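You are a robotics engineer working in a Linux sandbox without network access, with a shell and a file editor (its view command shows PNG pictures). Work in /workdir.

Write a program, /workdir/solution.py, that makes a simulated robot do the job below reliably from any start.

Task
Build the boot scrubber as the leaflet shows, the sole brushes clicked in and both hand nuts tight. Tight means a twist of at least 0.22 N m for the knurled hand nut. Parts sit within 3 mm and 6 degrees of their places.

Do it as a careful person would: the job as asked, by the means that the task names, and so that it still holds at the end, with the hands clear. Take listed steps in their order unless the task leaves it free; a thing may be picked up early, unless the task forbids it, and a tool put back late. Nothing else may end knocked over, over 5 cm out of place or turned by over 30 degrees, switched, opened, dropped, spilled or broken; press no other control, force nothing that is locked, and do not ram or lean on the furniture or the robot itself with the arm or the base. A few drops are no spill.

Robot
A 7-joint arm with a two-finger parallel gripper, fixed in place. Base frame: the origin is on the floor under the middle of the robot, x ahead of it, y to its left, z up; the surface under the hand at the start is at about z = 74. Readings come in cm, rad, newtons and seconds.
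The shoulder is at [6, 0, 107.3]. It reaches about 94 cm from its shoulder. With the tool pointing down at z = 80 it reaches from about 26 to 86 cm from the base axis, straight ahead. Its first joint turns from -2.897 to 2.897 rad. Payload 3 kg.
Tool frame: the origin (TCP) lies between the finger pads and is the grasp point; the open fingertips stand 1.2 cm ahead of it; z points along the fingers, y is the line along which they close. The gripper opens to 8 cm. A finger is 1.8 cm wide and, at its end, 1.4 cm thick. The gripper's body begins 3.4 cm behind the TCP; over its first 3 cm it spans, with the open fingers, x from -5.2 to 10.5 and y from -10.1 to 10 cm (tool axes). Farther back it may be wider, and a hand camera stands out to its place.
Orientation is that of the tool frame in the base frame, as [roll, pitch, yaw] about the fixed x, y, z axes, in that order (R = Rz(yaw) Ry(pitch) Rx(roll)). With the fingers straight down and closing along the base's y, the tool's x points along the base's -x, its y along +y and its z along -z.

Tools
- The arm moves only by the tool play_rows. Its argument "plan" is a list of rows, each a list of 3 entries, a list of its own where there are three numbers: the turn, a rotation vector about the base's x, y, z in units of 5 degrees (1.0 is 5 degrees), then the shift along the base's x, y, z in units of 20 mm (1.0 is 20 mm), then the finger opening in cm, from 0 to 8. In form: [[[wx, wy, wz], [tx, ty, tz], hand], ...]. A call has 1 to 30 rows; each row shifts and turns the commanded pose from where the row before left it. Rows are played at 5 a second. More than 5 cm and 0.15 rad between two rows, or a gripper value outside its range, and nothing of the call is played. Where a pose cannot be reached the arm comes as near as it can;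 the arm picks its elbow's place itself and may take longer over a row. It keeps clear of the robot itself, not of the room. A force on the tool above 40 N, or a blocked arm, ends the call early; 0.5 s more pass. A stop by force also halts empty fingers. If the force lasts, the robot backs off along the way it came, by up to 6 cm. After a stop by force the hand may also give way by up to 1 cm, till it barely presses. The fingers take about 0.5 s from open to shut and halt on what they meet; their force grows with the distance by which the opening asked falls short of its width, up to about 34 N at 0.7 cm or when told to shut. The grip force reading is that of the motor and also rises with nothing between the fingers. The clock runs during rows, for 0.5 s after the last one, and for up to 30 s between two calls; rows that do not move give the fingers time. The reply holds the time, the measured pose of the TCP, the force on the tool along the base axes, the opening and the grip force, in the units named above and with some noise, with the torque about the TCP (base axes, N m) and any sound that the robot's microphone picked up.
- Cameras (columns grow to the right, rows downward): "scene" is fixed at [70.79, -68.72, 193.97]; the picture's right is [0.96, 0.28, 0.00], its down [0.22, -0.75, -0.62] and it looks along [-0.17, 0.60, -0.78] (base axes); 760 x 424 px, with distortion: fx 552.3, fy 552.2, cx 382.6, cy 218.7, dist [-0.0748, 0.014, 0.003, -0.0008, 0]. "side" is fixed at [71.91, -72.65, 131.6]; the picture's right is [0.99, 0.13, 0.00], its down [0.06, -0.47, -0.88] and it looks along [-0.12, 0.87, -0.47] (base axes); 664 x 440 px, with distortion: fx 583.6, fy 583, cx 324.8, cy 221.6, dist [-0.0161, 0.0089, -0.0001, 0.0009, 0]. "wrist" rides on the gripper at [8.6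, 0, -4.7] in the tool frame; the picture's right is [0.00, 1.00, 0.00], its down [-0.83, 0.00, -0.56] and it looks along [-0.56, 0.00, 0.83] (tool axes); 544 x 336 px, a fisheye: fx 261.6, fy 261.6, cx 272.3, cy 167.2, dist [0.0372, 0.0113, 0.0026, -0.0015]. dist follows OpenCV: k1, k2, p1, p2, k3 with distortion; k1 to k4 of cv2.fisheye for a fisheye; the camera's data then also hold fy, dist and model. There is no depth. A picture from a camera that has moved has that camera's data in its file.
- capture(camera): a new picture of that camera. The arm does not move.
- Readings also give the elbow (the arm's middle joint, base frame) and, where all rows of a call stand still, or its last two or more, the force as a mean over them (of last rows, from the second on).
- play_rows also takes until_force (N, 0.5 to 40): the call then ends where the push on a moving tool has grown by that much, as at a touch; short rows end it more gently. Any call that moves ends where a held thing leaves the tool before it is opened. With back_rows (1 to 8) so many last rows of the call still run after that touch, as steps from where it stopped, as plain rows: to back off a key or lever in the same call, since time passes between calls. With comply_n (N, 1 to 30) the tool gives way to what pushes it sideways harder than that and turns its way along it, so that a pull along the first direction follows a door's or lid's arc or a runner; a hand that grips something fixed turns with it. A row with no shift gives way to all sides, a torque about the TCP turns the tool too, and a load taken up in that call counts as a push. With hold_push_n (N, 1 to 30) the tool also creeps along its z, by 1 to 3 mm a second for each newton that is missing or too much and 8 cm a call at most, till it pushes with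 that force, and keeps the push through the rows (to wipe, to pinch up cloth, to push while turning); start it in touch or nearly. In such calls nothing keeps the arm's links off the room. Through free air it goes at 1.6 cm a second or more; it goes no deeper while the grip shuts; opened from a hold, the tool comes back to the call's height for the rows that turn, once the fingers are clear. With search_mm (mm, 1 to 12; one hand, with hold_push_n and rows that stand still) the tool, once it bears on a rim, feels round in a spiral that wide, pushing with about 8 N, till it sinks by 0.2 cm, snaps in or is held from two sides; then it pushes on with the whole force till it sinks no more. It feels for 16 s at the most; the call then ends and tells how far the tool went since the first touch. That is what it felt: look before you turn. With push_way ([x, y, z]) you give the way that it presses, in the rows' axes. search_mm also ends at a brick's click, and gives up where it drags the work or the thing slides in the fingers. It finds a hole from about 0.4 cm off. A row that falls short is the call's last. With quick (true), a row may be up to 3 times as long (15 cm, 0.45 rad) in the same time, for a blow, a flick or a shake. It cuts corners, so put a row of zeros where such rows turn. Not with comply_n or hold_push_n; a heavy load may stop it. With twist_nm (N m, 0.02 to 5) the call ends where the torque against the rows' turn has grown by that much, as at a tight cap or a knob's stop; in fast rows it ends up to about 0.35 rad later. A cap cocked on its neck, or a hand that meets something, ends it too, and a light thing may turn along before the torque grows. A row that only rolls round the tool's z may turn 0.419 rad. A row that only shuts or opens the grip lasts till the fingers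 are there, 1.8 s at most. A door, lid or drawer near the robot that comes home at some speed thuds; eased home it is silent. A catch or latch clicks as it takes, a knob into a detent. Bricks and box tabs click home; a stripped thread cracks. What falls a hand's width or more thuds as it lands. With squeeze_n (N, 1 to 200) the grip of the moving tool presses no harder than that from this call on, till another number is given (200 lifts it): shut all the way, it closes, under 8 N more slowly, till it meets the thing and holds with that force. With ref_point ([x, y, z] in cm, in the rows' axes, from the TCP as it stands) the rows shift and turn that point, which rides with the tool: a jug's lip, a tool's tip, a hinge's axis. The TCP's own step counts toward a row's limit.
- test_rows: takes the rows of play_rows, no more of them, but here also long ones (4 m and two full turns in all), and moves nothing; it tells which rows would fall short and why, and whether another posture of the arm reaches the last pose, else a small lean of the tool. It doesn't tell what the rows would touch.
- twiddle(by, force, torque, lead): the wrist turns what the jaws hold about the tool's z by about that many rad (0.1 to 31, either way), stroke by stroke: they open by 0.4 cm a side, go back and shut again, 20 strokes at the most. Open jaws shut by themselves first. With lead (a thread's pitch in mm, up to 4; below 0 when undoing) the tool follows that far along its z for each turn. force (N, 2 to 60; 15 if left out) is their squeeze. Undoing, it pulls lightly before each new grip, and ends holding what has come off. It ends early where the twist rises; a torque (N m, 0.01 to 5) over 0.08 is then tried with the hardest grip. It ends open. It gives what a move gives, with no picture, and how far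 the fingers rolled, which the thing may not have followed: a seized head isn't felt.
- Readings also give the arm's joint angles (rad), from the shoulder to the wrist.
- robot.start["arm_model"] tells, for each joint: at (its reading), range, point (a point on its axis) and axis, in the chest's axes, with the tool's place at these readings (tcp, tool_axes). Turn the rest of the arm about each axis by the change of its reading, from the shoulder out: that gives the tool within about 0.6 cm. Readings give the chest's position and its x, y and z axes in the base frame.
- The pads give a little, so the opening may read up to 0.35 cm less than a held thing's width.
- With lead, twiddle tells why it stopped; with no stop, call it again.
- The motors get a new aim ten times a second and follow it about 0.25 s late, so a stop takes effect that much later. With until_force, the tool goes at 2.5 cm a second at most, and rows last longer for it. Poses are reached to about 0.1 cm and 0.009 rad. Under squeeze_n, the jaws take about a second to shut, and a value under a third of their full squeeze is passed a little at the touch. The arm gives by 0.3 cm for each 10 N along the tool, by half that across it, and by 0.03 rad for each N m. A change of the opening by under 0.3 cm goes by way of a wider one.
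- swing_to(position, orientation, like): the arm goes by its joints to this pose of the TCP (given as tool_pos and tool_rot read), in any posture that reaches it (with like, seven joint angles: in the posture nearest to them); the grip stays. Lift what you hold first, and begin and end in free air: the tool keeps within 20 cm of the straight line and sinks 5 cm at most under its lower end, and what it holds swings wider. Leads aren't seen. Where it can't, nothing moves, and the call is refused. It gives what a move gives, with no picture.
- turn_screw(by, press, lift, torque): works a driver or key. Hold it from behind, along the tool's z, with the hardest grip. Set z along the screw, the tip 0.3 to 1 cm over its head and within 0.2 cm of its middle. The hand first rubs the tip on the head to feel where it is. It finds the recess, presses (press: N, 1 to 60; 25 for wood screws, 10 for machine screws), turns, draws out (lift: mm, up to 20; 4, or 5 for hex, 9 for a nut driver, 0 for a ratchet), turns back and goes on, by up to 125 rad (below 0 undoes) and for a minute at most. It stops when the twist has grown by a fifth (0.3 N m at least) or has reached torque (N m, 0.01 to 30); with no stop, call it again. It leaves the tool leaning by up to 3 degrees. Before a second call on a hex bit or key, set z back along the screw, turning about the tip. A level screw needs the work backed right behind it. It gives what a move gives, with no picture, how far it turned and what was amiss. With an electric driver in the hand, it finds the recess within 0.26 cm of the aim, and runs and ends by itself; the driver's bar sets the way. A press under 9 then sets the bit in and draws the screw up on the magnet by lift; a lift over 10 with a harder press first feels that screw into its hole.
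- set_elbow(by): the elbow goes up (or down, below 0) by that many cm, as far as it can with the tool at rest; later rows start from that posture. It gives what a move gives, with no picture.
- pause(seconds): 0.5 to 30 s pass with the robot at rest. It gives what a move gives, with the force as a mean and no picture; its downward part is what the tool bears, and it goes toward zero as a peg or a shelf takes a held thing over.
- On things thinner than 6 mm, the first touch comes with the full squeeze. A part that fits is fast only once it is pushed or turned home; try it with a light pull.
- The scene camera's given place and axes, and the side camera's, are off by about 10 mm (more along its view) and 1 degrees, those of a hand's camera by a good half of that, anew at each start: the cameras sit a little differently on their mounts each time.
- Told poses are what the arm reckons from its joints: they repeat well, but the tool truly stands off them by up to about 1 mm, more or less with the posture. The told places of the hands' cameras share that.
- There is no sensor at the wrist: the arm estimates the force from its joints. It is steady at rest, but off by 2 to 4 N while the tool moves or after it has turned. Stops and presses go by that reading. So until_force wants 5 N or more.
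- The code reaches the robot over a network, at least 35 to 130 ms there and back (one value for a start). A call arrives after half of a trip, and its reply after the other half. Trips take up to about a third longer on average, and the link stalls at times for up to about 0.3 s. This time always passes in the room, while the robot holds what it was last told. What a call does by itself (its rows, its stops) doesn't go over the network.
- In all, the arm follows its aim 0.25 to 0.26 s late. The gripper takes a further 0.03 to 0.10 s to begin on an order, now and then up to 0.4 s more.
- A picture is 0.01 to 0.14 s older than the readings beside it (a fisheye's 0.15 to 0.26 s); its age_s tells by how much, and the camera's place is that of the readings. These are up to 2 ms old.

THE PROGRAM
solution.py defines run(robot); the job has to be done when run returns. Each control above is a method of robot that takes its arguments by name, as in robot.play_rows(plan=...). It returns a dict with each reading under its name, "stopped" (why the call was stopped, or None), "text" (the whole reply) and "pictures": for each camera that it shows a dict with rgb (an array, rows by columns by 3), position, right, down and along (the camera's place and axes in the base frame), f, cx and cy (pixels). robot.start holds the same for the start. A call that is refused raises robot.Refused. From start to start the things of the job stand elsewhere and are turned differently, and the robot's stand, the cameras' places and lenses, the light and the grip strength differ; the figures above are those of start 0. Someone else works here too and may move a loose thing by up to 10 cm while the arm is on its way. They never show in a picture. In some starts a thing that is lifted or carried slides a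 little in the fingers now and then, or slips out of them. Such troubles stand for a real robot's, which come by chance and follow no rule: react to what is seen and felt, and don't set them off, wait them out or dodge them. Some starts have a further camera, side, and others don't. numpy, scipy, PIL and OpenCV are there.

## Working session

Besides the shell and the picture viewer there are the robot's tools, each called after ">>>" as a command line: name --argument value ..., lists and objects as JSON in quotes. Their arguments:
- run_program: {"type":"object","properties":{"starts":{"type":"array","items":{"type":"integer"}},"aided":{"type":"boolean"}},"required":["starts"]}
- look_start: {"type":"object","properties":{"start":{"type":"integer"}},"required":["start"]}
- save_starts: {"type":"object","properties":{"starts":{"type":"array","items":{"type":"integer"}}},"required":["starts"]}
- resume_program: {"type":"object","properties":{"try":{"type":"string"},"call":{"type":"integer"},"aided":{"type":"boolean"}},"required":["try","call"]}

Start 0 reads:
clock: 0.0
tool_pos: [20.46, 32.48, 100.53]
tool_rot: [3.141, 0.0, -3.142]
contact_force: [0.0, 0.0, 0.0]
wrist_torque: [0.0, 0.0, 0.0]
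opening: 8.0
grasp_force: 0.0
joint angles: [1.147, -0.515, 0.005, 2.763, 0.003, 0.894, 1.15]
elbow: [2.5, -7.59, 138.9]
chest position: [0.01, 0.01, 107.29]
chest axes: [[1.0, 0.0, 0.0], [0.0, 1.0, 0.0], [0.0, 0.0, 1.0]]
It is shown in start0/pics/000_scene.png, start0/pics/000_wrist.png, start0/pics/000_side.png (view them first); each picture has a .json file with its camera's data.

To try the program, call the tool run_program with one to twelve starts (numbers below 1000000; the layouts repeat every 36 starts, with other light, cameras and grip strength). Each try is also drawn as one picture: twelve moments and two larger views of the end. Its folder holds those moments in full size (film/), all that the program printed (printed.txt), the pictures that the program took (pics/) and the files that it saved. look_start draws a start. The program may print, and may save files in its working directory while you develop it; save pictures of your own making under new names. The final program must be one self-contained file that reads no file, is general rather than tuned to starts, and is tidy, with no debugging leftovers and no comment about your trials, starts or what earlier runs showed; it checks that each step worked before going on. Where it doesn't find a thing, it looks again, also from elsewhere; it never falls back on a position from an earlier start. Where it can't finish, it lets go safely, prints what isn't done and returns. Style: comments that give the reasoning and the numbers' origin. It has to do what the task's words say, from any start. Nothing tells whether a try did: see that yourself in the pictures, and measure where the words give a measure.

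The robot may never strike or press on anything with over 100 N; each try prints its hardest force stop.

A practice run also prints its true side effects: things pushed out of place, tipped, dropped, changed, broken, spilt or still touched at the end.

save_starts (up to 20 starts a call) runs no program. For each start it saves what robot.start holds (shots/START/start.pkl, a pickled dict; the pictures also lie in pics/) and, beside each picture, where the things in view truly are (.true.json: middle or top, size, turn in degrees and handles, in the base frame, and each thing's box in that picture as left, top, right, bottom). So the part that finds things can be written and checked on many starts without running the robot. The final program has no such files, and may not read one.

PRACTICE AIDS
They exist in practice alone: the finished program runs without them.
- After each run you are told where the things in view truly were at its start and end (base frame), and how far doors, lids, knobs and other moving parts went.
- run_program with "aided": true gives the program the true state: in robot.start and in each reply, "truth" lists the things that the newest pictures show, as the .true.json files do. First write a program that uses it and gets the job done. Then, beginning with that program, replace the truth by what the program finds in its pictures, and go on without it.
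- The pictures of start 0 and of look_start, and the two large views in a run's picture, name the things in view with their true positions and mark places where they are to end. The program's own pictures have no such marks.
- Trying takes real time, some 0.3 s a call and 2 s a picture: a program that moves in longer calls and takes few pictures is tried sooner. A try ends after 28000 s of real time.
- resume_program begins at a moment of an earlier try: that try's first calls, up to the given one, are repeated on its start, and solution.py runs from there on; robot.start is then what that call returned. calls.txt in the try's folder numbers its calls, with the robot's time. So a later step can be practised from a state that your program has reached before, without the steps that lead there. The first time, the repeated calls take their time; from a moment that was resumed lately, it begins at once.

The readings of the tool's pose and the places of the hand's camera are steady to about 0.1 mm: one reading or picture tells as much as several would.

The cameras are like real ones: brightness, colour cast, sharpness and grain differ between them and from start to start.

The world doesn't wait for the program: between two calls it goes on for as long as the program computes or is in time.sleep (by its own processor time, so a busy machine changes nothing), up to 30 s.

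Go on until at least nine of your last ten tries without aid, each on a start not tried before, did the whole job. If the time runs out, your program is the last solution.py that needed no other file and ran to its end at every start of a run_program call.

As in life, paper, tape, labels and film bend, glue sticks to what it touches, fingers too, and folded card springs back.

```bash
cd /workdir; ls -laR . | head -50; cat start0/pics/*.json; nproc; free -g; python3 -c "import cv2, scipy, numpy; print(cv2.__version__, scipy.__version__, numpy.__version__)"
```

```text
.:
total 16
drwxr-xr-x  4 agent agent 4096 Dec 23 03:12 .
drwxr-xr-x 22 root  root  4096 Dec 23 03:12 ..
drwxr-xr-x  2 agent agent 4096 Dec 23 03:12 pics
drwxr-xr-x  3 agent agent 4096 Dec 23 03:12 start0

./pics:
total 8
drwxr-xr-x 2 agent agent 4096 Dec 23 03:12 .
drwxr-xr-x 4 agent agent 4096 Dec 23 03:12 ..

./start0:
total 12
drwxr-xr-x 3 agent agent 4096 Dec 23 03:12 .
drwxr-xr-x 4 agent agent 4096 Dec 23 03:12 ..
drwxr-xr-x 2 agent agent 4096 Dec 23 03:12 pics

./start0/pics:
total 1216
drwxr-xr-x 2 agent agent   4096 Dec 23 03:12 .
drwxr-xr-x 3 agent agent   4096 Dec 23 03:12 ..
-rw-r--r-- 1 agent agent    273 Jan  1  1970 000_scene.json
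-rw-r--r-- 1 agent agent 458559 Jan  1  1970 000_scene.png
-rw-r--r-- 1 agent agent    274 Jan  1  1970 000_side.json
-rw-r--r-- 1 agent agent 501788 Jan  1  1970 000_side.png
-rw-r--r-- 1 agent agent    271 Jan  1  1970 000_wrist.json
-rw-r--r-- 1 agent agent 259713 Jan  1  1970 000_wrist.png
{"position": [70.79, -68.72, 193.97], "right": [0.9614, 0.2751, 0.0], "down": [0.2155, -0.7533, -0.6214], "along": [-0.1709, 0.5974, -0.7835], "f": 552.3, "cx": 382.6, "cy": 218.7, "fy": 552.2, "dist": [-0.0748, 0.014, 0.003, -0.0008, 0], "model": "radial", "age_s": 0.035}{"position": [71.91, -72.65, 131.6], "right": [0.9913, 0.1313, 0.0], "down": [0.0623, -0.4703, -0.8803], "along": [-0.1156, 0.8727, -0.4744], "f": 583.6, "cx": 324.8, "cy": 221.6, "fy": 583.0, "dist": [-0.0161, 0.0089, -0.0001, 0.0009, 0], "model": "radial", "age_s": 0.054}{"position": [11.95, 32.53, 105.19], "right": [0.0006, 1.0, -0.0003], "down": [0.8272, -0.0003, 0.5619], "along": [0.5619, -0.0006, -0.8272], "f": 261.6, "cx": 272.3, "cy": 167.2, "fy": 261.6, "dist": [0.0372, 0.0113, 0.0026, -0.0015], "model": "fisheye", "age_s": 0.199}2
               total        used        free      shared  buff/cache   available
Mem:               3           0           3           0           0           3
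Swap:              0           0           0
4.12.0 1.16.1 2.3.5
```

View /workdir/start0/pics/000_scene.png

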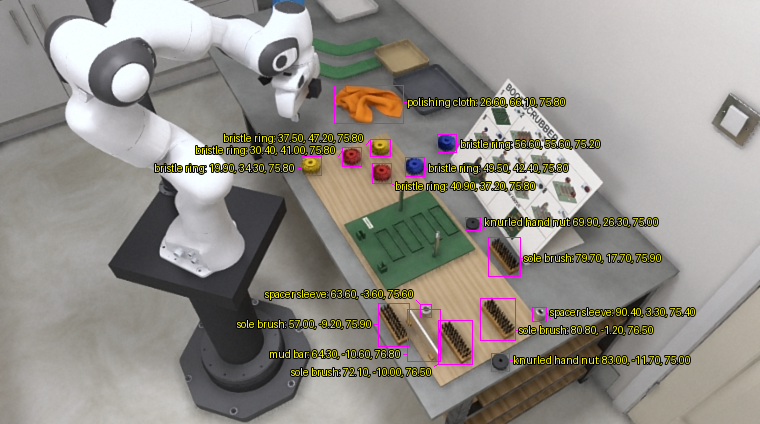

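View /workdir/start0/pics/000_wrist.png

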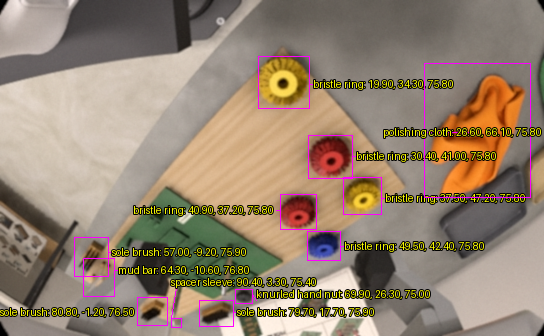

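View /workdir/start0/pics/000_side.png

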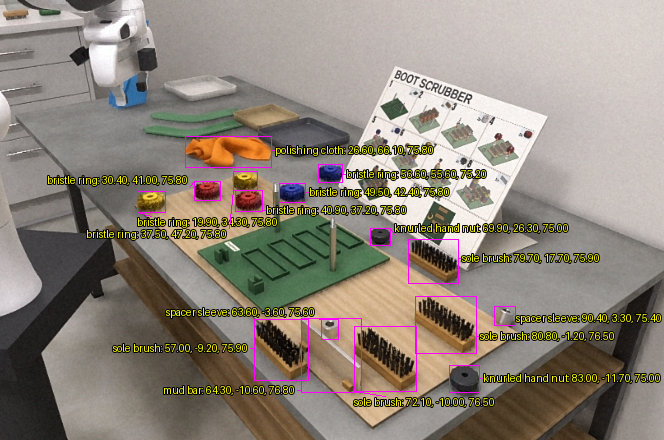

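>>> save_starts --starts '[0,1,2,3,4,5,6,7,8,9,10,11,12,13,14,15,16,17,18,19]'

```text
shots/0: start.pkl, pics/000_scene.true.json, pics/000_wrist.true.json, pics/000_side.true.json
shots/1: start.pkl, pics/000_scene.true.json, pics/000_wrist.true.json, pics/000_side.true.json
shots/2: start.pkl, pics/000_scene.true.json, pics/000_wrist.true.json, pics/000_side.true.json
shots/3: start.pkl, pics/000_scene.true.json, pics/000_wrist.true.json, pics/000_side.true.json
shots/4: start.pkl, pics/000_scene.true.json, pics/000_wrist.true.json, pics/000_side.true.json
shots/5: start.pkl, pics/000_scene.true.json, pics/000_wrist.true.json, pics/000_side.true.json
shots/6: start.pkl, pics/000_scene.true.json, pics/000_wrist.true.json, pics/000_side.true.json
shots/7: start.pkl, pics/000_scene.true.json, pics/000_wrist.true.json, pics/000_side.true.json
shots/8: start.pkl, pics/000_scene.true.json, pics/000_wrist.true.json, pics/000_side.true.json
shots/9: start.pkl, pics/000_scene.true.json, pics/000_wrist.true.json, pics/000_side.true.json
shots/10: start.pkl, pics/000_scene.true.json, pics/000_wrist.true.json, pics/000_side.true.json
shots/11: start.pkl, pics/000_scene.true.json, pics/000_wrist.true.json, pics/000_side.true.json
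shots/12: start.pkl, pics/000_scene.true.json, pics/000_wrist.true.json, pics/000_side.true.json
shots/13: start.pkl, pics/000_scene.true.json, pics/000_wrist.true.json, pics/000_side.true.json
shots/14: start.pkl, pics/000_scene.true.json, pics/000_wrist.true.json, pics/000_side.true.json
shots/15: start.pkl, pics/000_scene.true.json, pics/000_wrist.true.json, pics/000_side.true.json
shots/16: start.pkl, pics/000_scene.true.json, pics/000_wrist.true.json, pics/000_side.true.json
shots/17: start.pkl, pics/000_scene.true.json, pics/000_wrist.true.json, pics/000_side.true.json
shots/18: start.pkl, pics/000_scene.true.json, pics/000_wrist.true.json, pics/000_side.true.json
shots/19: start.pkl, pics/000_scene.true.json, pics/000_wrist.true.json, pics/000_side.true.json
```

>>> look_start --start 1

```text
clock: 0.0
tool_pos: [39.81, 16.62, 106.14]
tool_rot: [3.142, 0.0, -3.141]
contact_force: [0.0, 0.0, 0.0]
wrist_torque: [0.0, 0.0, 0.0]
opening: 8.01
grasp_force: 0.0
joint angles: [0.421, -0.52, 0.033, 2.613, 0.019, 1.049, 0.44]
elbow: [-1.9, -3.21, 138.8]
chest position: [-0.01, 0.01, 107.31]
chest axes: [[1.0, 0.0, 0.0], [0.0, 1.0, 0.0], [0.0, 0.0, 1.0]]
pictures: runs/002_start1/pics/000_scene.png, runs/002_start1/pics/000_wrist.png, runs/002_start1/pics/000_side.png
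```

```bash
cd /workdir; ls -R shots/0 runs; cat shots/0/pics/000_scene.true.json | python3 -m json.tool --compact; python3 -c "
import pickle
d=pickle.load(open('shots/0/start.pkl','rb'))
for k,v in d.items():
    if k=='pictures':
        for c,p in v.items():
            print(c,{kk:(vv if kk!='rgb' else vv.shape) for kk,vv in p.items()})
    else: print(k,repr(v))
"
```

```text
runs:
002_start1

runs/002_start1:
pics

runs/002_start1/pics:
000_scene.json
000_scene.png
000_side.json
000_side.png
000_wrist.json
000_wrist.png

shots/0:
pics
start.pkl

shots/0/pics:
000_scene.json
000_scene.png
000_scene.true.json
000_side.json
000_side.png
000_side.true.json
000_wrist.json
000_wrist.png
000_wrist.true.json
{"time_s":0.0,"things":[{"name":"spacer sleeve","centre":[63.6,-3.6,75.6],"size":[2.6,2.5,2.0],"yaw":172.0,"tilt":0,"foot_top_z":[74.6,76.6],"box":[420,304,431,317]},{"name":"bristle ring","centre":[30.4,41.0,75.8],"size":[5.8,5.8,2.4],"yaw":-45.0,"tilt":0,"foot_top_z":[74.6,77.0],"box":[342,147,361,166]},{"name":"bristle ring","centre":[49.5,42.4,75.8],"size":[5.8,5.8,2.4],"yaw":50.0,"tilt":0,"foot_top_z":[74.6,77.0],"box":[405,157,424,176]},{"name":"bristle ring","centre":[19.9,34.3,75.8],"size":[5.8,5.8,2.4],"yaw":-79.0,"tilt":0,"foot_top_z":[74.6,77.0],"box":[301,156,321,175]},{"name":"spacer sleeve","centre":[90.4,3.3,75.4],"size":[2.6,2.5,2.0],"yaw":84.0,"tilt":21,"foot_top_z":[73.8,76.9],"box":[532,307,546,321]},{"name":"bristle ring","centre":[40.9,37.2,75.8],"size":[5.8,5.8,2.4],"yaw":-68.0,"tilt":0,"foot_top_z":[74.6,77.0],"box":[372,163,391,183]},{"name":"bristle ring","centre":[56.6,55.6,75.2],"size":[5.8,5.8,2.4],"yaw":152.0,"tilt":0,"foot_top_z":[74.0,76.4],"box":[437,134,456,152]},{"name":"bristle ring","centre":[37.5,47.2,75.8],"size":[5.8,5.8,2.4],"yaw":-161.0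,"tilt":0,"foot_top_z":[74.6,77.0],"box":[370,139,390,156]},{"name":"mud bar","centre":[64.3,-10.6,76.8],"size":[13.0,0.6,4.5],"yaw":-45.0,"tilt":0,"foot_top_z":[74.6,79.1],"box":[407,309,440,361]},{"name":"sole brush","centre":[79.7,17.7,75.9],"size":[9.8,3.0,3.8],"yaw":133.0,"tilt":0,"foot_top_z":[74.0,77.8],"box":[488,237,520,276]},{"name":"sole brush","centre":[80.8,-1.2,76.5],"size":[9.8,3.0,3.8],"yaw":-45.0,"tilt":0,"foot_top_z":[74.6,78.4],"box":[480,298,515,340]},{"name":"sole brush","centre":[57.0,-9.2,75.9],"size":[9.8,3.0,3.8],"yaw":134.0,"tilt":0,"foot_top_z":[74.0,77.8],"box":[378,303,409,346]},{"name":"sole brush","centre":[72.1,-10.0,76.5],"size":[9.8,3.0,3.8],"yaw":-45.0,"tilt":0,"foot_top_z":[74.6,78.4],"box":[438,320,472,364]},{"name":"knurled hand nut","centre":[69.9,26.3,75.0],"size":[3.8,3.8,2.1],"yaw":-108.0,"tilt":0,"foot_top_z":[74.0,76.1],"box":[465,217,480,230]},{"name":"knurled hand nut","centre":[83.0,-11.7,75.0],"size":[3.8,3.8,2.1],"yaw":-95.0,"tilt":0,"foot_top_z":[74.0,76.1],"box":[491,353,509,371]},{"name":"polishing cloth","centre":[26.6,66.1,75.8],"corners":[[26.0,57.4,76.4],[39.6,63.9,74.3],[37.1,72.6,74.8],[17.6,72.7,74.4]],"top_z":79.9,"own_corners":[[19.3,64.3,74.3],[28.3,62.2,74.3],[39.6,63.9,74.3],[20.1,68.2,76.8]],"lies_open":0.36,"box":[334,85,403,123]}]}
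stopped None
text 'clock: 0.0\ntool_pos: [20.46, 32.48, 100.53]\ntool_rot: [3.141, 0.0, -3.142]\ncontact_force: [0.0, 0.0, 0.0]\nwrist_torque: [0.0, 0.0, 0.0]\nopening: 8.0\ngrasp_force: 0.0\njoint angles: [1.147, -0.515, 0.005, 2.763, 0.003, 0.894, 1.15]\nelbow: [2.5, -7.59, 138.9]\nchest position: [0.01, 0.01, 107.29]\nchest axes: [[1.0, 0.0, 0.0], [0.0, 1.0, 0.0], [0.0, 0.0, 1.0]]'
clock 0.0
tool_pos [20.46, 32.48, 100.53]
tool_rot [3.141, 0.0, -3.142]
contact_force [0.0, 0.0, 0.0]
wrist_torque [0.0, 0.0, 0.0]
opening 8.0
grasp_force 0.0
joint angles [1.147, -0.515, 0.005, 2.763, 0.003, 0.894, 1.15]
elbow [2.5, -7.59, 138.9]
chest position [0.01, 0.01, 107.29]
chest axes [[1.0, 0.0, 0.0], [0.0, 1.0, 0.0], [0.0, 0.0, 1.0]]
scene {'position': array([ 70.79, -68.72, 193.97]), 'right': array([0.9614, 0.2751, 0.    ]), 'down': array([ 0.2155, -0.7533, -0.6214]), 'along': array([-0.1709,  0.5974, -0.7835]), 'f': 552.3, 'cx': 382.6, 'cy': 218.7, 'fy': 552.2, 'dist': array([-0.0748,  0.014 ,  0.003 , -0.0008,  0.    ]), 'model': 'radial', 'age_s': 0.035, 'rgb': (424, 760, 3)}
wrist {'position': array([ 11.95,  32.53, 105.19]), 'right': array([ 6.e-04,  1.e+00, -3.e-04]), 'down': array([ 8.272e-01, -3.000e-04,  5.619e-01]), 'along': array([ 5.619e-01, -6.000e-04, -8.272e-01]), 'f': 261.6, 'cx': 272.3, 'cy': 167.2, 'fy': 261.6, 'dist': array([ 0.0372,  0.0113,  0.0026, -0.0015]), 'model': 'fisheye', 'age_s': 0.199, 'rgb': (336, 544, 3)}
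side {'position': array([ 71.91, -72.65, 131.6 ]), 'right': array([0.9913, 0.1313, 0.    ]), 'down': array([ 0.0623, -0.4703, -0.8803]), 'along': array([-0.1156,  0.8727, -0.4744]), 'f': 583.6, 'cx': 324.8, 'cy': 221.6, 'fy': 583.0, 'dist': array([-0.0161,  0.0089, -0.0001,  0.0009,  0.    ]), 'model': 'radial', 'age_s': 0.054, 'rgb': (440, 664, 3)}
arm_model {'at': [1.14738, -0.51452, 0.00506, 2.76251, 0.00349, 0.89308, 1.14982], 'range': [[-2.86234, 2.86234], [-1.72788, 1.72788], [-2.86234, 2.86234], [0.10472, 3.03687], [-2.86234, 2.86234], [-0.57596, 3.12414], [-3.64774, 2.07694]], 'point': [[6.0, 0.0, 0.0], [6.0, 0.0, 0.0], [-0.39, -14.18, 27.51], [2.52, -7.61, 31.57], [16.84, 24.43, 13.93], [16.84, 24.43, 13.93], [20.44, 32.47, 3.24]], 'axis': [[0.0, 0.0, 1.0], [-0.9117, 0.4108, 0.0], [-0.2022, -0.4486, 0.8706], [-0.9135, 0.4068, -0.0025], [0.3185, 0.7112, -0.6267], [-0.9126, 0.4089, 0.0003], [-0.0001, 0.0006, -1.0]], 'slides': [False, False, False, False, False, False, False], 'tcp': [20.44, 32.47, -6.76], 'tool_axes': [[-1.0, 0.0003, 0.0001], [0.0003, 1.0, 0.0006], [-0.0001, 0.0006, -1.0]]}
```

View /workdir/runs/002_start1/pics/000_scene.png

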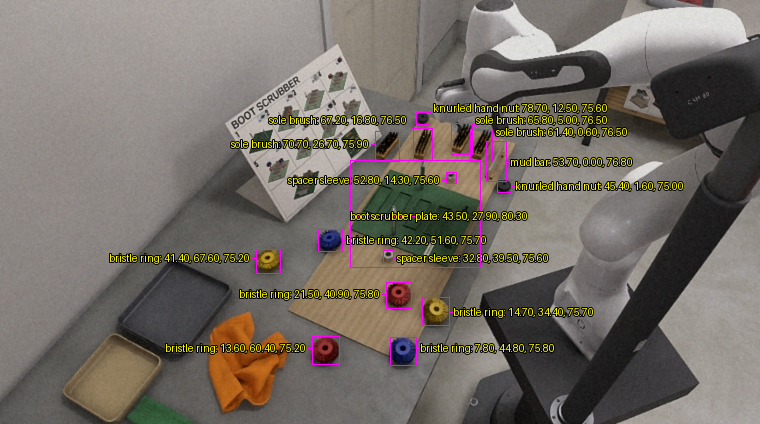

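View /workdir/runs/002_start1/pics/000_side.png

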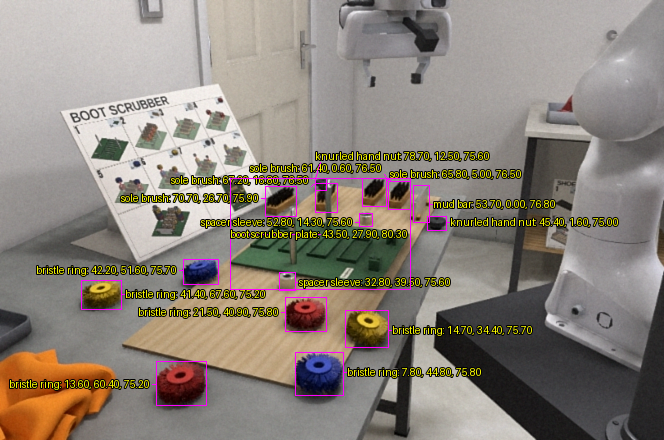

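>>> save_starts --starts '[20,21,22,23,24,25,26,27,28,29,30,31,32,33,34,35,36,37,38,39]'

```text
shots/20: start.pkl, pics/000_scene.true.json, pics/000_wrist.true.json, pics/000_side.true.json
shots/21: start.pkl, pics/000_scene.true.json, pics/000_wrist.true.json, pics/000_side.true.json
shots/22: start.pkl, pics/000_scene.true.json, pics/000_wrist.true.json, pics/000_side.true.json
shots/23: start.pkl, pics/000_scene.true.json, pics/000_wrist.true.json, pics/000_side.true.json
shots/24: start.pkl, pics/000_scene.true.json, pics/000_wrist.true.json, pics/000_side.true.json
shots/25: start.pkl, pics/000_scene.true.json, pics/000_wrist.true.json, pics/000_side.true.json
shots/26: start.pkl, pics/000_scene.true.json, pics/000_wrist.true.json, pics/000_side.true.json
shots/27: start.pkl, pics/000_scene.true.json, pics/000_wrist.true.json, pics/000_side.true.json
shots/28: start.pkl, pics/000_scene.true.json, pics/000_wrist.true.json, pics/000_side.true.json
shots/29: start.pkl, pics/000_scene.true.json, pics/000_wrist.true.json, pics/000_side.true.json
shots/30: start.pkl, pics/000_scene.true.json, pics/000_wrist.true.json, pics/000_side.true.json
shots/31: start.pkl, pics/000_scene.true.json, pics/000_wrist.true.json, pics/000_side.true.json
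shots/32: start.pkl, pics/000_scene.true.json, pics/000_wrist.true.json, pics/000_side.true.json
shots/33: start.pkl, pics/000_scene.true.json, pics/000_wrist.true.json, pics/000_side.true.json
shots/34: start.pkl, pics/000_scene.true.json, pics/000_wrist.true.json, pics/000_side.true.json
shots/35: start.pkl, pics/000_scene.true.json, pics/000_wrist.true.json, pics/000_side.true.json
shots/36: start.pkl, pics/000_scene.true.json, pics/000_wrist.true.json, pics/000_side.true.json
shots/37: start.pkl, pics/000_scene.true.json, pics/000_wrist.true.json, pics/000_side.true.json
shots/38: start.pkl, pics/000_scene.true.json, pics/000_wrist.true.json, pics/000_side.true.json
shots/39: start.pkl, pics/000_scene.true.json, pics/000_wrist.true.json, pics/000_side.true.json
```

```bash
cd /workdir; mkdir -p dev view; cat > dev/ov.py <<'E'
import pickle,cv2,numpy as np,json,glob
for s in range(20):
    d=pickle.load(open(f'shots/{s}/start.pkl','rb'))
    T={}
    for f in glob.glob(f'shots/{s}/pics/*.true.json'):
        for t in json.load(open(f))['things']:
            T[(t['name'],tuple(t.get('centre',[])))]=t
    from collections import Counter
    print(s,list(d['pictures']),d['tool_pos'],dict(Counter(k[0] for k in T)))
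    for k,t in T.items():
        if 'plate' in k[0]: print('   ',t)
ims=[cv2.imread(f'shots/{s}/pics/000_scene.png') for s in range(2,8)]
print([i.shape for i in ims])
cv2.imwrite('view/ov.png',np.vstack([np.hstack(ims[i:i+2]) for i in (0,2,4)]))
E
python3 dev/ov.py
```

```text
0 ['scene', 'wrist', 'side'] [20.46, 32.48, 100.53] {'spacer sleeve': 2, 'bristle ring': 6, 'mud bar': 1, 'sole brush': 4, 'knurled hand nut': 2, 'polishing cloth': 1}
1 ['scene', 'wrist', 'side'] [39.81, 16.62, 106.14] {'spacer sleeve': 2, 'bristle ring': 6, 'mud bar': 1, 'sole brush': 4, 'knurled hand nut': 2, 'boot scrubber plate': 1}
    {'name': 'boot scrubber plate', 'centre': [43.5, 27.9, 80.3], 'size': [24.0, 27.0, 11.4], 'yaw': -45.0, 'tilt': 0, 'foot_top_z': [74.6, 86.0], 'box': [350, 160, 480, 267]}
2 ['scene', 'wrist', 'side'] [48.39, 3.67, 98.67] {'spacer sleeve': 2, 'bristle ring': 6, 'mud bar': 1, 'sole brush': 4, 'knurled hand nut': 2, 'boot scrubber plate': 1}
    {'name': 'boot scrubber plate', 'centre': [50.6, 35.0, 80.3], 'size': [24.0, 27.0, 11.4], 'yaw': -45.0, 'tilt': 0, 'foot_top_z': [74.6, 86.0], 'box': [328, 175, 467, 288]}
3 ['scene', 'wrist', 'side'] [23.86, -36.39, 106.47] {'spacer sleeve': 2, 'bristle ring': 6, 'mud bar': 1, 'sole brush': 4, 'knurled hand nut': 2, 'boot scrubber plate': 1}
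    {'name': 'boot scrubber plate', 'centre': [45.5, -21.0, 80.3], 'size': [24.0, 27.0, 11.4], 'yaw': -90.0, 'tilt': 0, 'foot_top_z': [74.6, 86.0], 'box': [342, 145, 463, 240]}
4 ['scene', 'wrist', 'side'] [45.82, -0.31, 107.7] {'spacer sleeve': 2, 'bristle ring': 6, 'mud bar': 1, 'sole brush': 4, 'knurled hand nut': 2}
5 ['scene', 'wrist', 'side'] [25.11, 44.02, 99.98] {'spacer sleeve': 2, 'bristle ring': 6, 'mud bar': 1, 'sole brush': 4, 'knurled hand nut': 2, 'boot scrubber plate': 1}
    {'name': 'boot scrubber plate', 'centre': [29.3, 42.1, 80.3], 'size': [24.0, 27.0, 11.4], 'yaw': -45.0, 'tilt': 0, 'foot_top_z': [74.6, 86.0], 'box': [328, 169, 445, 270]}
6 ['scene', 'wrist', 'side'] [38.13, 29.89, 106.11] {'spacer sleeve': 2, 'bristle ring': 6, 'mud bar': 1, 'sole brush': 4, 'knurled hand nut': 2, 'boot scrubber plate': 1}
    {'name': 'boot scrubber plate', 'centre': [57.6, 27.9, 80.3], 'size': [24.0, 27.0, 11.4], 'yaw': -45.0, 'tilt': 0, 'foot_top_z': [74.6, 86.0], 'box': [357, 183, 498, 285]}
7 ['scene', 'wrist', 'side'] [27.38, 43.9, 108.28] {'spacer sleeve': 2, 'bristle ring': 6, 'mud bar': 1, 'sole brush': 4, 'knurled hand nut': 2, 'boot scrubber plate': 1}
    {'name': 'boot scrubber plate', 'centre': [47.0, 24.4, 80.3], 'size': [24.0, 27.0, 11.4], 'yaw': -45.0, 'tilt': 0, 'foot_top_z': [74.6, 86.0], 'box': [301, 196, 441, 295]}
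8 ['scene', 'wrist', 'side'] [48.66, 22.46, 98.78] {'spacer sleeve': 2, 'bristle ring': 6, 'mud bar': 1, 'sole brush': 4, 'knurled hand nut': 2, 'boot scrubber plate': 1}
    {'name': 'boot scrubber plate', 'centre': [43.5, 27.9, 80.3], 'size': [24.0, 27.0, 11.4], 'yaw': -45.0, 'tilt': 0, 'foot_top_z': [74.6, 86.0], 'box': [332, 132, 479, 250]}
9 ['scene', 'wrist', 'side'] [19.64, 45.62, 106.14] {'spacer sleeve': 2, 'bristle ring': 6, 'mud bar': 1, 'sole brush': 4, 'knurled hand nut': 2, 'polishing cloth': 1}
10 ['scene', 'wrist', 'side'] [47.48, -2.71, 103.61] {'spacer sleeve': 2, 'bristle ring': 6, 'mud bar': 1, 'sole brush': 4, 'knurled hand nut': 2, 'boot scrubber plate': 1}
    {'name': 'boot scrubber plate', 'centre': [50.6, 20.9, 80.3], 'size': [24.0, 27.0, 11.4], 'yaw': -45.0, 'tilt': 0, 'foot_top_z': [74.6, 86.0], 'box': [338, 188, 474, 302]}
11 ['scene', 'wrist', 'side'] [32.1, -38.56, 106.28] {'spacer sleeve': 2, 'bristle ring': 6, 'mud bar': 1, 'sole brush': 4, 'knurled hand nut': 2, 'boot scrubber plate': 1}
    {'name': 'boot scrubber plate', 'centre': [45.5, -11.0, 80.3], 'size': [24.0, 27.0, 11.4], 'yaw': -90.0, 'tilt': 0, 'foot_top_z': [74.6, 86.0], 'box': [335, 189, 462, 291]}
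12 ['scene', 'wrist', 'side'] [46.79, 3.74, 98.75] {'spacer sleeve': 2, 'bristle ring': 6, 'mud bar': 1, 'sole brush': 4, 'knurled hand nut': 2, 'boot scrubber plate': 1}
    {'name': 'boot scrubber plate', 'centre': [45.5, -11.0, 80.3], 'size': [24.0, 27.0, 11.4], 'yaw': -90.0, 'tilt': 0, 'foot_top_z': [74.6, 86.0], 'box': [286, 155, 440, 279]}
13 ['scene', 'wrist', 'side'] [49.86, 25.0, 104.31] {'spacer sleeve': 2, 'bristle ring': 6, 'mud bar': 1, 'sole brush': 4, 'knurled hand nut': 2, 'boot scrubber plate': 1}
    {'name': 'boot scrubber plate', 'centre': [36.4, 35.0, 80.3], 'size': [24.0, 27.0, 11.4], 'yaw': -45.0, 'tilt': 0, 'foot_top_z': [74.6, 86.0], 'box': [331, 168, 427, 252]}
14 ['scene', 'wrist', 'side'] [1.36, 49.51, 101.51] {'spacer sleeve': 2, 'bristle ring': 6, 'mud bar': 1, 'sole brush': 4, 'knurled hand nut': 2, 'boot scrubber plate': 1}
    {'name': 'boot scrubber plate', 'centre': [29.3, 42.1, 80.3], 'size': [24.0, 27.0, 11.4], 'yaw': -45.0, 'tilt': 0, 'foot_top_z': [74.6, 86.0], 'box': [312, 205, 423, 286]}
15 ['scene', 'wrist', 'side'] [40.36, -18.64, 99.83] {'spacer sleeve': 2, 'bristle ring': 6, 'mud bar': 1, 'sole brush': 4, 'knurled hand nut': 2, 'boot scrubber plate': 1}
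    {'name': 'boot scrubber plate', 'centre': [50.5, 9.0, 80.3], 'size': [24.0, 27.0, 11.4], 'yaw': -90.0, 'tilt': 0, 'foot_top_z': [74.6, 86.0], 'box': [290, 164, 410, 263]}
16 ['scene', 'wrist', 'side'] [51.16, -7.34, 103.37] {'spacer sleeve': 2, 'bristle ring': 6, 'mud bar': 1, 'sole brush': 4, 'knurled hand nut': 2, 'boot scrubber plate': 1}
    {'name': 'boot scrubber plate', 'centre': [60.5, -11.0, 80.3], 'size': [24.0, 27.0, 11.4], 'yaw': -90.0, 'tilt': 0, 'foot_top_z': [74.6, 86.0], 'box': [317, 177, 427, 263]}
17 ['scene', 'wrist', 'side'] [16.74, 50.22, 107.64] {'spacer sleeve': 2, 'bristle ring': 6, 'mud bar': 1, 'sole brush': 4, 'knurled hand nut': 2, 'boot scrubber plate': 1}
    {'name': 'boot scrubber plate', 'centre': [43.5, 49.1, 80.3], 'size': [24.0, 27.0, 11.4], 'yaw': -45.0, 'tilt': 0, 'foot_top_z': [74.6, 86.0], 'box': [332, 165, 467, 263]}
18 ['scene', 'wrist', 'side'] [47.46, -10.05, 98.91] {'spacer sleeve': 2, 'bristle ring': 6, 'mud bar': 1, 'sole brush': 4, 'knurled hand nut': 2, 'boot scrubber plate': 1}
    {'name': 'boot scrubber plate', 'centre': [47.0, 24.4, 80.3], 'size': [24.0, 27.0, 11.4], 'yaw': -45.0, 'tilt': 0, 'foot_top_z': [74.6, 86.0], 'box': [340, 182, 458, 271]}
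19 ['scene', 'wrist', 'side'] [35.26, 40.92, 107.45] {'spacer sleeve': 2, 'bristle ring': 6, 'mud bar': 1, 'sole brush': 4, 'knurled hand nut': 2, 'boot scrubber plate': 1}
    {'name': 'boot scrubber plate', 'centre': [50.6, 35.0, 80.3], 'size': [24.0, 27.0, 11.4], 'yaw': -45.0, 'tilt': 0, 'foot_top_z': [74.6, 86.0], 'box': [325, 161, 469, 281]}
[(424, 760, 3), (424, 760, 3), (424, 760, 3), (424, 760, 3), (424, 760, 3), (424, 760, 3)]
```

View /workdir/view/ov.png

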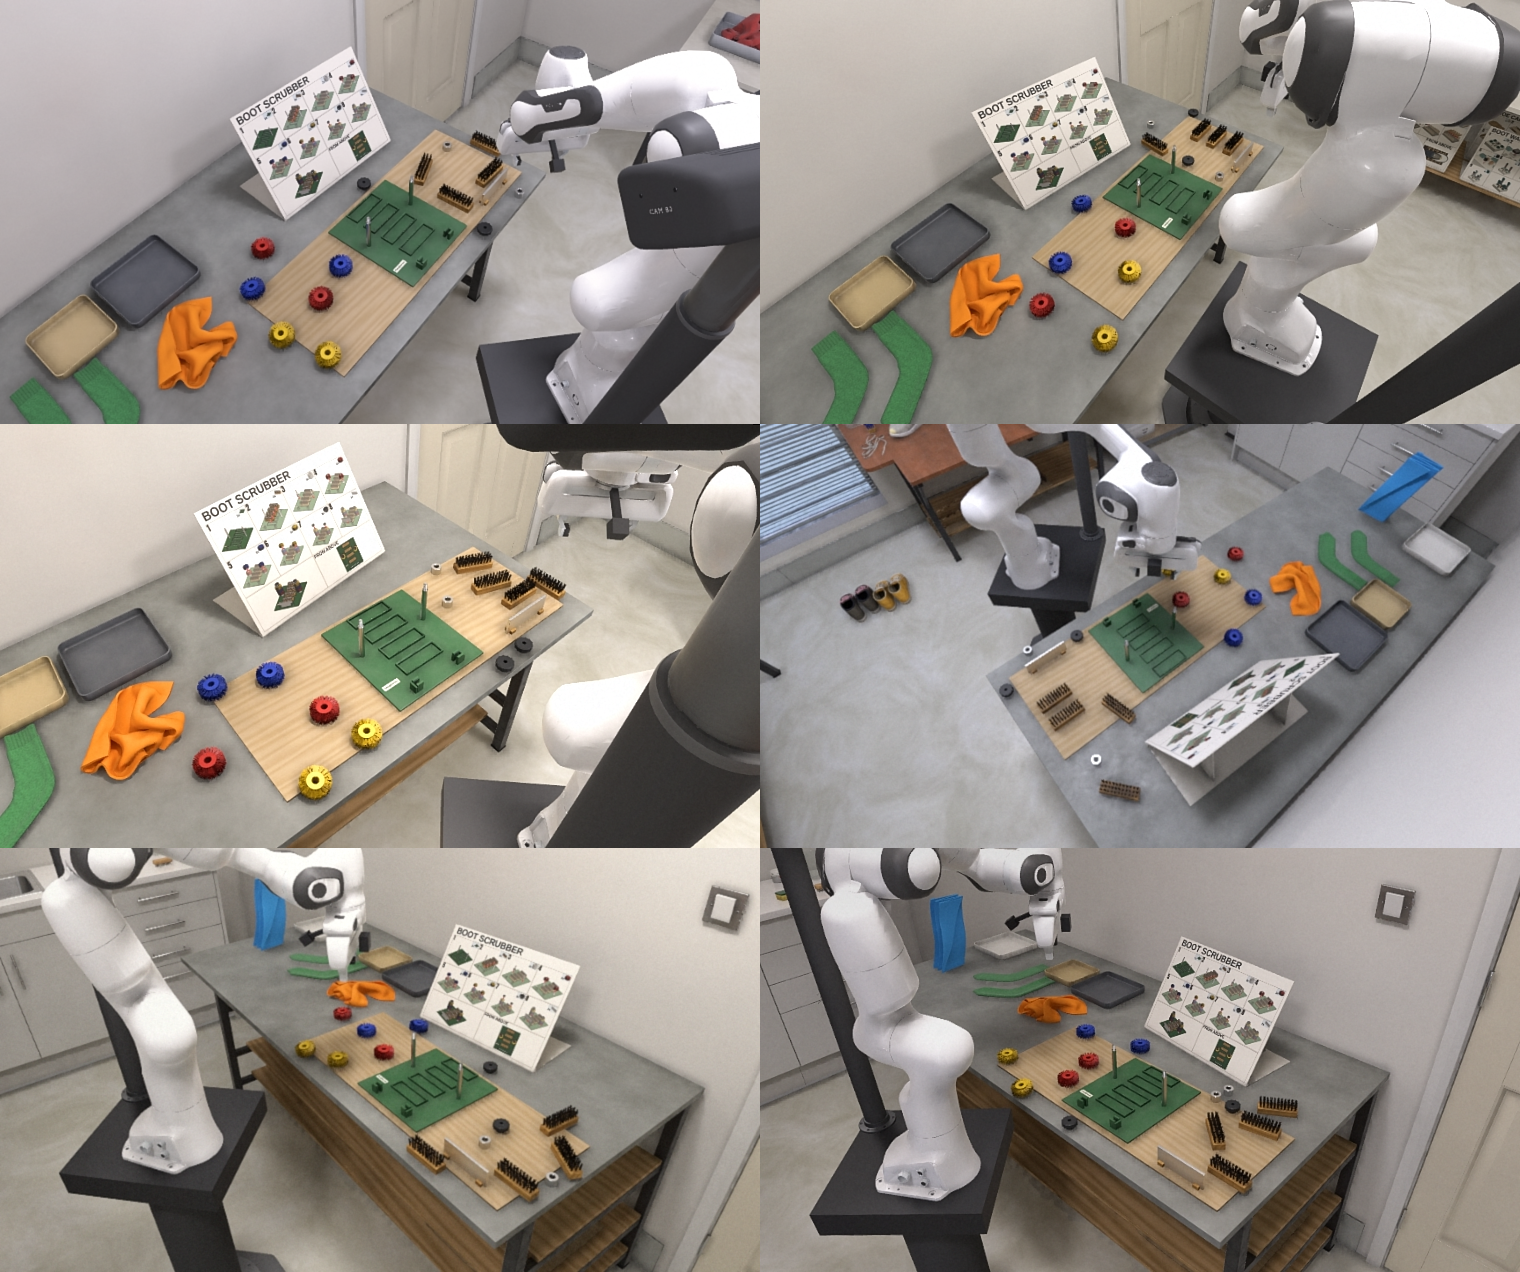

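```bash
cd /workdir; cat > dev/ov2.py <<'E'
import pickle,cv2,numpy as np,json,glob
for s in range(40):
    d=pickle.load(open(f'shots/{s}/start.pkl','rb'))
    T={}
    for f in glob.glob(f'shots/{s}/pics/*.true.json'):
        for t in json.load(open(f))['things']:
            T[(t['name'],tuple(t.get('centre',[])))]=t
    pl=[(t['centre'][:2],t['yaw']) for k,t in T.items() if 'plate' in k[0]]
    r=[np.hypot(t['centre'][0]-6,t['centre'][1]) for k,t in T.items() if 'cloth' not in k[0]]
    an=[np.degrees(np.arctan2(t['centre'][1],t['centre'][0]-6)) for k,t in T.items() if 'cloth' not in k[0]]
    print(s,len(d['pictures']),len(T),pl,'r %.0f %.0f'%(min(r),max(r)),'a %.0f %.0f'%(min(an),max(an)),d['chest position'][2],[(k[0],t['tilt']) for k,t in T.items() if t.get('tilt',0)>0], sorted(set(t['foot_top_z'][0] for t in T.values() if 'foot_top_z' in t)))
E
python3 dev/ov2.py
```

```text
0 3 16 [] r 37 84 a -10 68 107.29 [('spacer sleeve', 21)] [73.8, 74.0, 74.6]
1 3 16 [([43.5, 27.9], -45.0)] r 35 76 a 0 88 107.31 [('bristle ring', 10), ('bristle ring', 10)] [73.9, 74.0, 74.6]
2 3 16 [([50.6, 35.0], -45.0)] r 44 81 a 0 78 107.31 [('bristle ring', 10), ('bristle ring', 9)] [73.9, 74.0, 74.6]
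3 3 16 [([45.5, -21.0], -90.0)] r 32 82 a -61 44 107.29 [('bristle ring', 9)] [73.8, 74.0, 74.6]
4 3 15 [] r 38 73 a -3 83 107.3 [('bristle ring', 10)] [74.0, 74.6]
5 3 16 [([29.3, 42.1], -45.0)] r 32 78 a 6 103 107.3 [('bristle ring', 7), ('bristle ring', 9)] [73.9, 74.0, 74.6]
6 3 16 [([57.6, 27.9], -45.0)] r 44 85 a -2 70 107.28 [('bristle ring', 7), ('bristle ring', 9)] [73.9, 74.0, 74.6]
7 3 16 [([47.0, 24.4], -45.0)] r 30 79 a -5 83 107.28 [('bristle ring', 7)] [73.9, 74.0, 74.6]
8 3 16 [([43.5, 27.9], -45.0)] r 35 72 a -6 92 107.3 [('bristle ring', 9), ('spacer sleeve', 15)] [73.9, 74.0, 74.6]
9 3 16 [] r 35 89 a -7 69 107.3 [('bristle ring', 8), ('bristle ring', 12), ('bristle ring', 9), ('sole brush', 8)] [73.9, 74.0, 74.6]
10 3 16 [([50.6, 20.9], -45.0)] r 31 88 a -13 65 107.3 [('bristle ring', 7)] [74.0, 74.6]
11 3 16 [([45.5, -11.0], -90.0)] r 24 76 a -55 51 107.32 [('bristle ring', 6), ('bristle ring', 6)] [73.9, 74.0, 74.6]
12 3 16 [([45.5, -11.0], -90.0)] r 24 82 a -63 49 107.3 [('bristle ring', 9), ('bristle ring', 7), ('sole brush', 7)] [73.9, 74.0, 74.6]
13 3 16 [([36.4, 35.0], -45.0)] r 41 76 a 3 96 107.29 [('spacer sleeve', 19), ('bristle ring', 8), ('bristle ring', 7)] [73.8, 73.9, 74.0, 74.6]
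14 3 16 [([29.3, 42.1], -45.0)] r 36 82 a 17 99 107.3 [('sole brush', 4), ('sole brush', 7)] [74.0, 74.6]
15 3 16 [([50.5, 9.0], -90.0)] r 28 77 a -41 56 107.29 [('bristle ring', 6)] [73.9, 74.0, 74.6]
16 3 16 [([60.5, -11.0], -90.0)] r 38 83 a -51 30 107.29 [('bristle ring', 7), ('bristle ring', 9), ('sole brush', 14)] [73.9, 74.0, 74.6]
17 3 16 [([43.5, 49.1], -45.0)] r 52 86 a 14 89 107.32 [('bristle ring', 8)] [73.9, 74.0, 74.6]
18 3 16 [([47.0, 24.4], -45.0)] r 31 80 a -10 81 107.31 [('bristle ring', 7), ('bristle ring', 7), ('bristle ring', 11), ('sole brush', 4), ('sole brush', 7), ('sole brush', 20)] [73.8, 73.9, 74.0, 74.6]
19 3 16 [([50.6, 35.0], -45.0)] r 45 84 a -1 81 107.29 [('bristle ring', 8), ('sole brush', 8)] [74.0, 74.6]
20 3 16 [([47.0, 31.5], -45.0)] r 38 83 a 0 84 107.3 [('bristle ring', 7), ('bristle ring', 9), ('spacer sleeve', 20), ('bristle ring', 8)] [73.8, 73.9, 74.0, 74.6]
21 3 15 [] r 34 85 a -10 70 107.3 [('sole brush', 4), ('sole brush', 14)] [74.0, 74.6]
22 3 16 [] r 38 82 a 3 85 107.32 [('bristle ring', 8), ('bristle ring', 6), ('bristle ring', 12)] [73.9, 74.0, 74.6]
23 3 16 [([50.6, 35.0], -45.0)] r 41 87 a 7 80 107.32 [('bristle ring', 9), ('bristle ring', 7)] [73.8, 73.9, 74.0, 74.6]
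24 3 16 [([54.1, 24.4], -45.0)] r 37 86 a -14 69 107.29 [('spacer sleeve', 28), ('sole brush', 15), ('sole brush', 5)] [73.8, 74.0, 74.6]
25 3 16 [([54.1, 24.4], -45.0)] r 39 88 a -3 78 107.31 [('bristle ring', 12), ('bristle ring', 11), ('sole brush', 8), ('sole brush', 7)] [74.0, 74.6]
26 3 16 [([50.6, 27.9], -45.0)] r 39 84 a -5 84 107.3 [('bristle ring', 7), ('bristle ring', 11), ('sole brush', 4), ('knurled hand nut', 19)] [73.6, 73.8, 73.9, 74.0, 74.6]
27 3 16 [([45.5, 14.0], -90.0)] r 23 69 a -40 66 107.3 [('bristle ring', 7), ('knurled hand nut', 48)] [73.1, 73.9, 74.0, 74.6]
28 3 16 [([36.4, 42.1], -45.0)] r 34 82 a 8 98 107.3 [('bristle ring', 9), ('bristle ring', 6), ('bristle ring', 6), ('sole brush', 15), ('knurled hand nut', 20)] [73.7, 73.9, 74.0, 74.6]
29 3 16 [([43.5, 27.9], -45.0)] r 35 82 a -5 88 107.3 [] [74.0, 74.6]
30 3 16 [([54.1, 31.5], -45.0)] r 47 83 a -5 79 107.3 [('sole brush', 10)] [74.0, 74.6]
31 3 16 [([50.5, -21.0], -90.0)] r 31 75 a -59 34 107.31 [('bristle ring', 7), ('bristle ring', 8), ('bristle ring', 11), ('sole brush', 7)] [73.8, 73.9, 74.0, 74.6]
32 3 16 [([43.5, 35.0], -45.0)] r 39 83 a 8 90 107.3 [('bristle ring', 10)] [73.9, 74.0, 74.6]
33 3 16 [([54.1, 31.5], -45.0)] r 39 87 a 1 73 107.31 [('bristle ring', 10)] [73.8, 74.0, 74.6]
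34 3 16 [([29.3, 49.1], -45.0)] r 33 84 a 18 104 107.31 [('bristle ring', 8), ('sole brush', 8)] [74.0, 74.6]
35 3 16 [([36.4, 42.1], -45.0)] r 33 84 a 13 95 107.32 [('bristle ring', 12), ('spacer sleeve', 22), ('bristle ring', 10)] [73.8, 73.9, 74.0, 74.6]
36 3 16 [([54.1, 17.3], -45.0)] r 37 84 a -10 68 107.31 [('spacer sleeve', 21)] [73.8, 74.0, 74.6]
37 3 16 [([43.5, 27.9], -45.0)] r 35 76 a 0 88 107.3 [('bristle ring', 10), ('bristle ring', 10)] [73.9, 74.0, 74.6]
38 3 16 [([50.6, 35.0], -45.0)] r 44 81 a 0 78 107.29 [('bristle ring', 10), ('bristle ring', 9)] [73.9, 74.0, 74.6]
39 3 16 [([45.5, -21.0], -90.0)] r 32 82 a -61 44 107.3 [('bristle ring', 9)] [73.8, 74.0, 74.6]
```

```bash
cd /workdir; cat > dev/cam.py <<'E'
import numpy as np, cv2, json, pickle, glob
def K(p): return np.array([[p['f'],0,p['cx']],[0,p.get('fy',p['f']),p['cy']],[0,0,1.]])
def Rm(p): return np.array([p['right'],p['down'],p['along']],float)
def project(p,X):
    X=np.asarray(X,float); sh=X.shape[:-1]
    c=(X.reshape(-1,3)-np.array(p['position']))@Rm(p).T
    d=np.array(p['dist'],float)
    if p['model']=='fisheye':
        r=np.hypot(c[:,0],c[:,1]); t=np.arctan2(r,c[:,2]); t2=t*t
        td=t*(1+t2*(d[0]+t2*(d[1]+t2*(d[2]+t2*d[3]))))
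        s=td/np.maximum(r,1e-9); x=c[:,0]*s; y=c[:,1]*s
    else:
        a=c[:,0]/c[:,2]; b=c[:,1]/c[:,2]; r2=a*a+b*b; k=1+r2*(d[0]+r2*(d[1]+r2*d[4]))
        x=a*k+2*d[2]*a*b+d[3]*(r2+2*a*a); y=b*k+d[2]*(r2+2*b*b)+2*d[3]*a*b
    return np.stack([x*p['f']+p['cx'],y*p['fy']+p['cy']],-1).reshape(sh+(2,))
def rays(p,uv):
    uv=np.asarray(uv,float).reshape(-1,1,2)
    if p['model']=='fisheye': n=cv2.fisheye.undistortPoints(uv,K(p),np.array(p['dist'],float))
    else: n=cv2.undistortPoints(uv,K(p),np.array(p['dist'],float))
    n=np.c_[n.reshape(-1,2),np.ones(len(n))]@Rm(p)
    return n/np.linalg.norm(n,axis=1)[:,None]
def onplane(p,uv,z):
    d=rays(p,uv); o=np.array(p['position']); return o+d*((z-o[2])/d[:,2])[:,None]
def tri(obs):
    A=np.zeros((3,3));b=np.zeros(3)
    for p,uv in obs:
        d=rays(p,uv)[0];M=np.eye(3)-np.outer(d,d);A+=M;b+=M@np.array(p['position'])
    return np.linalg.solve(A,b)
def load(f):
    f=f.rsplit('.',1)[0]
    p=json.load(open(f+'.json')); p['rgb']=cv2.imread(f+'.png')[:,:,::-1].copy()
    for k in('position','right','down','along','dist'):p[k]=np.array(p[k],float)
    return p
def start(s): return pickle.load(open(f'/workdir/shots/{s}/start.pkl','rb'))
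def truth(s):
    T={}
    for f in glob.glob(f'/workdir/shots/{s}/pics/*.true.json'):
        for t in json.load(open(f))['things']: T[(t['name'],tuple(t.get('centre',[])))]=t
    return list(T.values())
def show(name,rgb,s=1):
    if s!=1: rgb=cv2.resize(rgb,None,fx=s,fy=s,interpolation=cv2.INTER_CUBIC)
    cv2.imwrite('/workdir/view/'+name+'.png',rgb[:,:,::-1] if rgb.ndim==3 else rgb)
E
cd dev; python3 -c "
from cam import *
d=start(15)
a=d['pictures']['scene']['rgb'];b=d['pictures']['side']['rgb']
show('a',np.hstack([a,b[:424]]),1.3)
for t in truth(15): print({k:v for k,v in t.items() if k!='box'})
print(d['text'])
"
```

```text
{'name': 'spacer sleeve', 'centre': [42.4, -31.7, 75.0], 'size': [2.6, 2.5, 2.0], 'yaw': -145.0, 'tilt': 0, 'foot_top_z': [74.0, 76.0]}
{'name': 'bristle ring', 'centre': [51.6, 43.9, 75.8], 'size': [5.8, 5.8, 2.4], 'yaw': -120.0, 'tilt': 0, 'foot_top_z': [74.6, 77.0]}
{'name': 'bristle ring', 'centre': [64.5, 30.5, 75.8], 'size': [5.8, 5.8, 2.4], 'yaw': 79.0, 'tilt': 0, 'foot_top_z': [74.6, 77.0]}
{'name': 'bristle ring', 'centre': [36.7, 41.9, 75.8], 'size': [5.8, 5.8, 2.4], 'yaw': 149.0, 'tilt': 0, 'foot_top_z': [74.6, 77.0]}
{'name': 'spacer sleeve', 'centre': [68.1, 12.0, 75.0], 'size': [2.6, 2.5, 2.0], 'yaw': 162.0, 'tilt': 0, 'foot_top_z': [74.0, 76.0]}
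{'name': 'bristle ring', 'centre': [52.1, 33.4, 75.8], 'size': [5.8, 5.8, 2.4], 'yaw': 8.0, 'tilt': 0, 'foot_top_z': [74.6, 77.0]}
{'name': 'bristle ring', 'centre': [43.6, 55.1, 75.2], 'size': [5.8, 5.8, 2.4], 'yaw': -87.0, 'tilt': 0, 'foot_top_z': [74.0, 76.4]}
{'name': 'bristle ring', 'centre': [32.7, 27.2, 75.5], 'size': [5.8, 5.8, 2.4], 'yaw': -46.0, 'tilt': 6, 'foot_top_z': [73.9, 77.1]}
{'name': 'mud bar', 'centre': [38.0, -18.0, 76.8], 'size': [13.0, 0.6, 4.5], 'yaw': -90.0, 'tilt': 0, 'foot_top_z': [74.6, 79.1]}
{'name': 'sole brush', 'centre': [79.3, -22.2, 75.9], 'size': [9.8, 3.0, 3.8], 'yaw': -49.0, 'tilt': 0, 'foot_top_z': [74.0, 77.8]}
{'name': 'sole brush', 'centre': [62.0, -29.5, 76.5], 'size': [9.8, 3.0, 3.8], 'yaw': -87.0, 'tilt': 0, 'foot_top_z': [74.6, 78.4]}
{'name': 'sole brush', 'centre': [51.2, -32.6, 75.9], 'size': [9.8, 3.0, 3.8], 'yaw': 173.0, 'tilt': 0, 'foot_top_z': [74.0, 77.8]}
{'name': 'sole brush', 'centre': [63.0, -12.5, 76.5], 'size': [9.8, 3.0, 3.8], 'yaw': 77.0, 'tilt': 0, 'foot_top_z': [74.6, 78.4]}
{'name': 'knurled hand nut', 'centre': [52.3, -16.8, 75.6], 'size': [3.8, 3.8, 2.1], 'yaw': -114.0, 'tilt': 0, 'foot_top_z': [74.6, 76.7]}
{'name': 'knurled hand nut', 'centre': [30.6, 13.3, 75.0], 'size': [3.8, 3.8, 2.1], 'yaw': 36.0, 'tilt': 0, 'foot_top_z': [74.0, 76.1]}
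{'name': 'boot scrubber plate', 'centre': [50.5, 9.0, 80.3], 'size': [24.0, 27.0, 11.4], 'yaw': -90.0, 'tilt': 0, 'foot_top_z': [74.6, 86.0]}
clock: 0.0
tool_pos: [40.36, -18.64, 99.83]
tool_rot: [3.142, 0.0, 3.141]
contact_force: [0.0, 0.0, 0.0]
wrist_torque: [0.0, 0.0, 0.0]
opening: 7.99
grasp_force: 0.0
joint angles: [-0.002, -0.428, -0.504, 2.665, -0.265, 0.873, -0.295]
elbow: [-0.48, -4.0, 139.01]
chest position: [0.0, 0.01, 107.29]
chest axes: [[1.0, 0.0, 0.0], [0.0, 1.0, 0.0], [0.0, 0.0, 1.0]]
```

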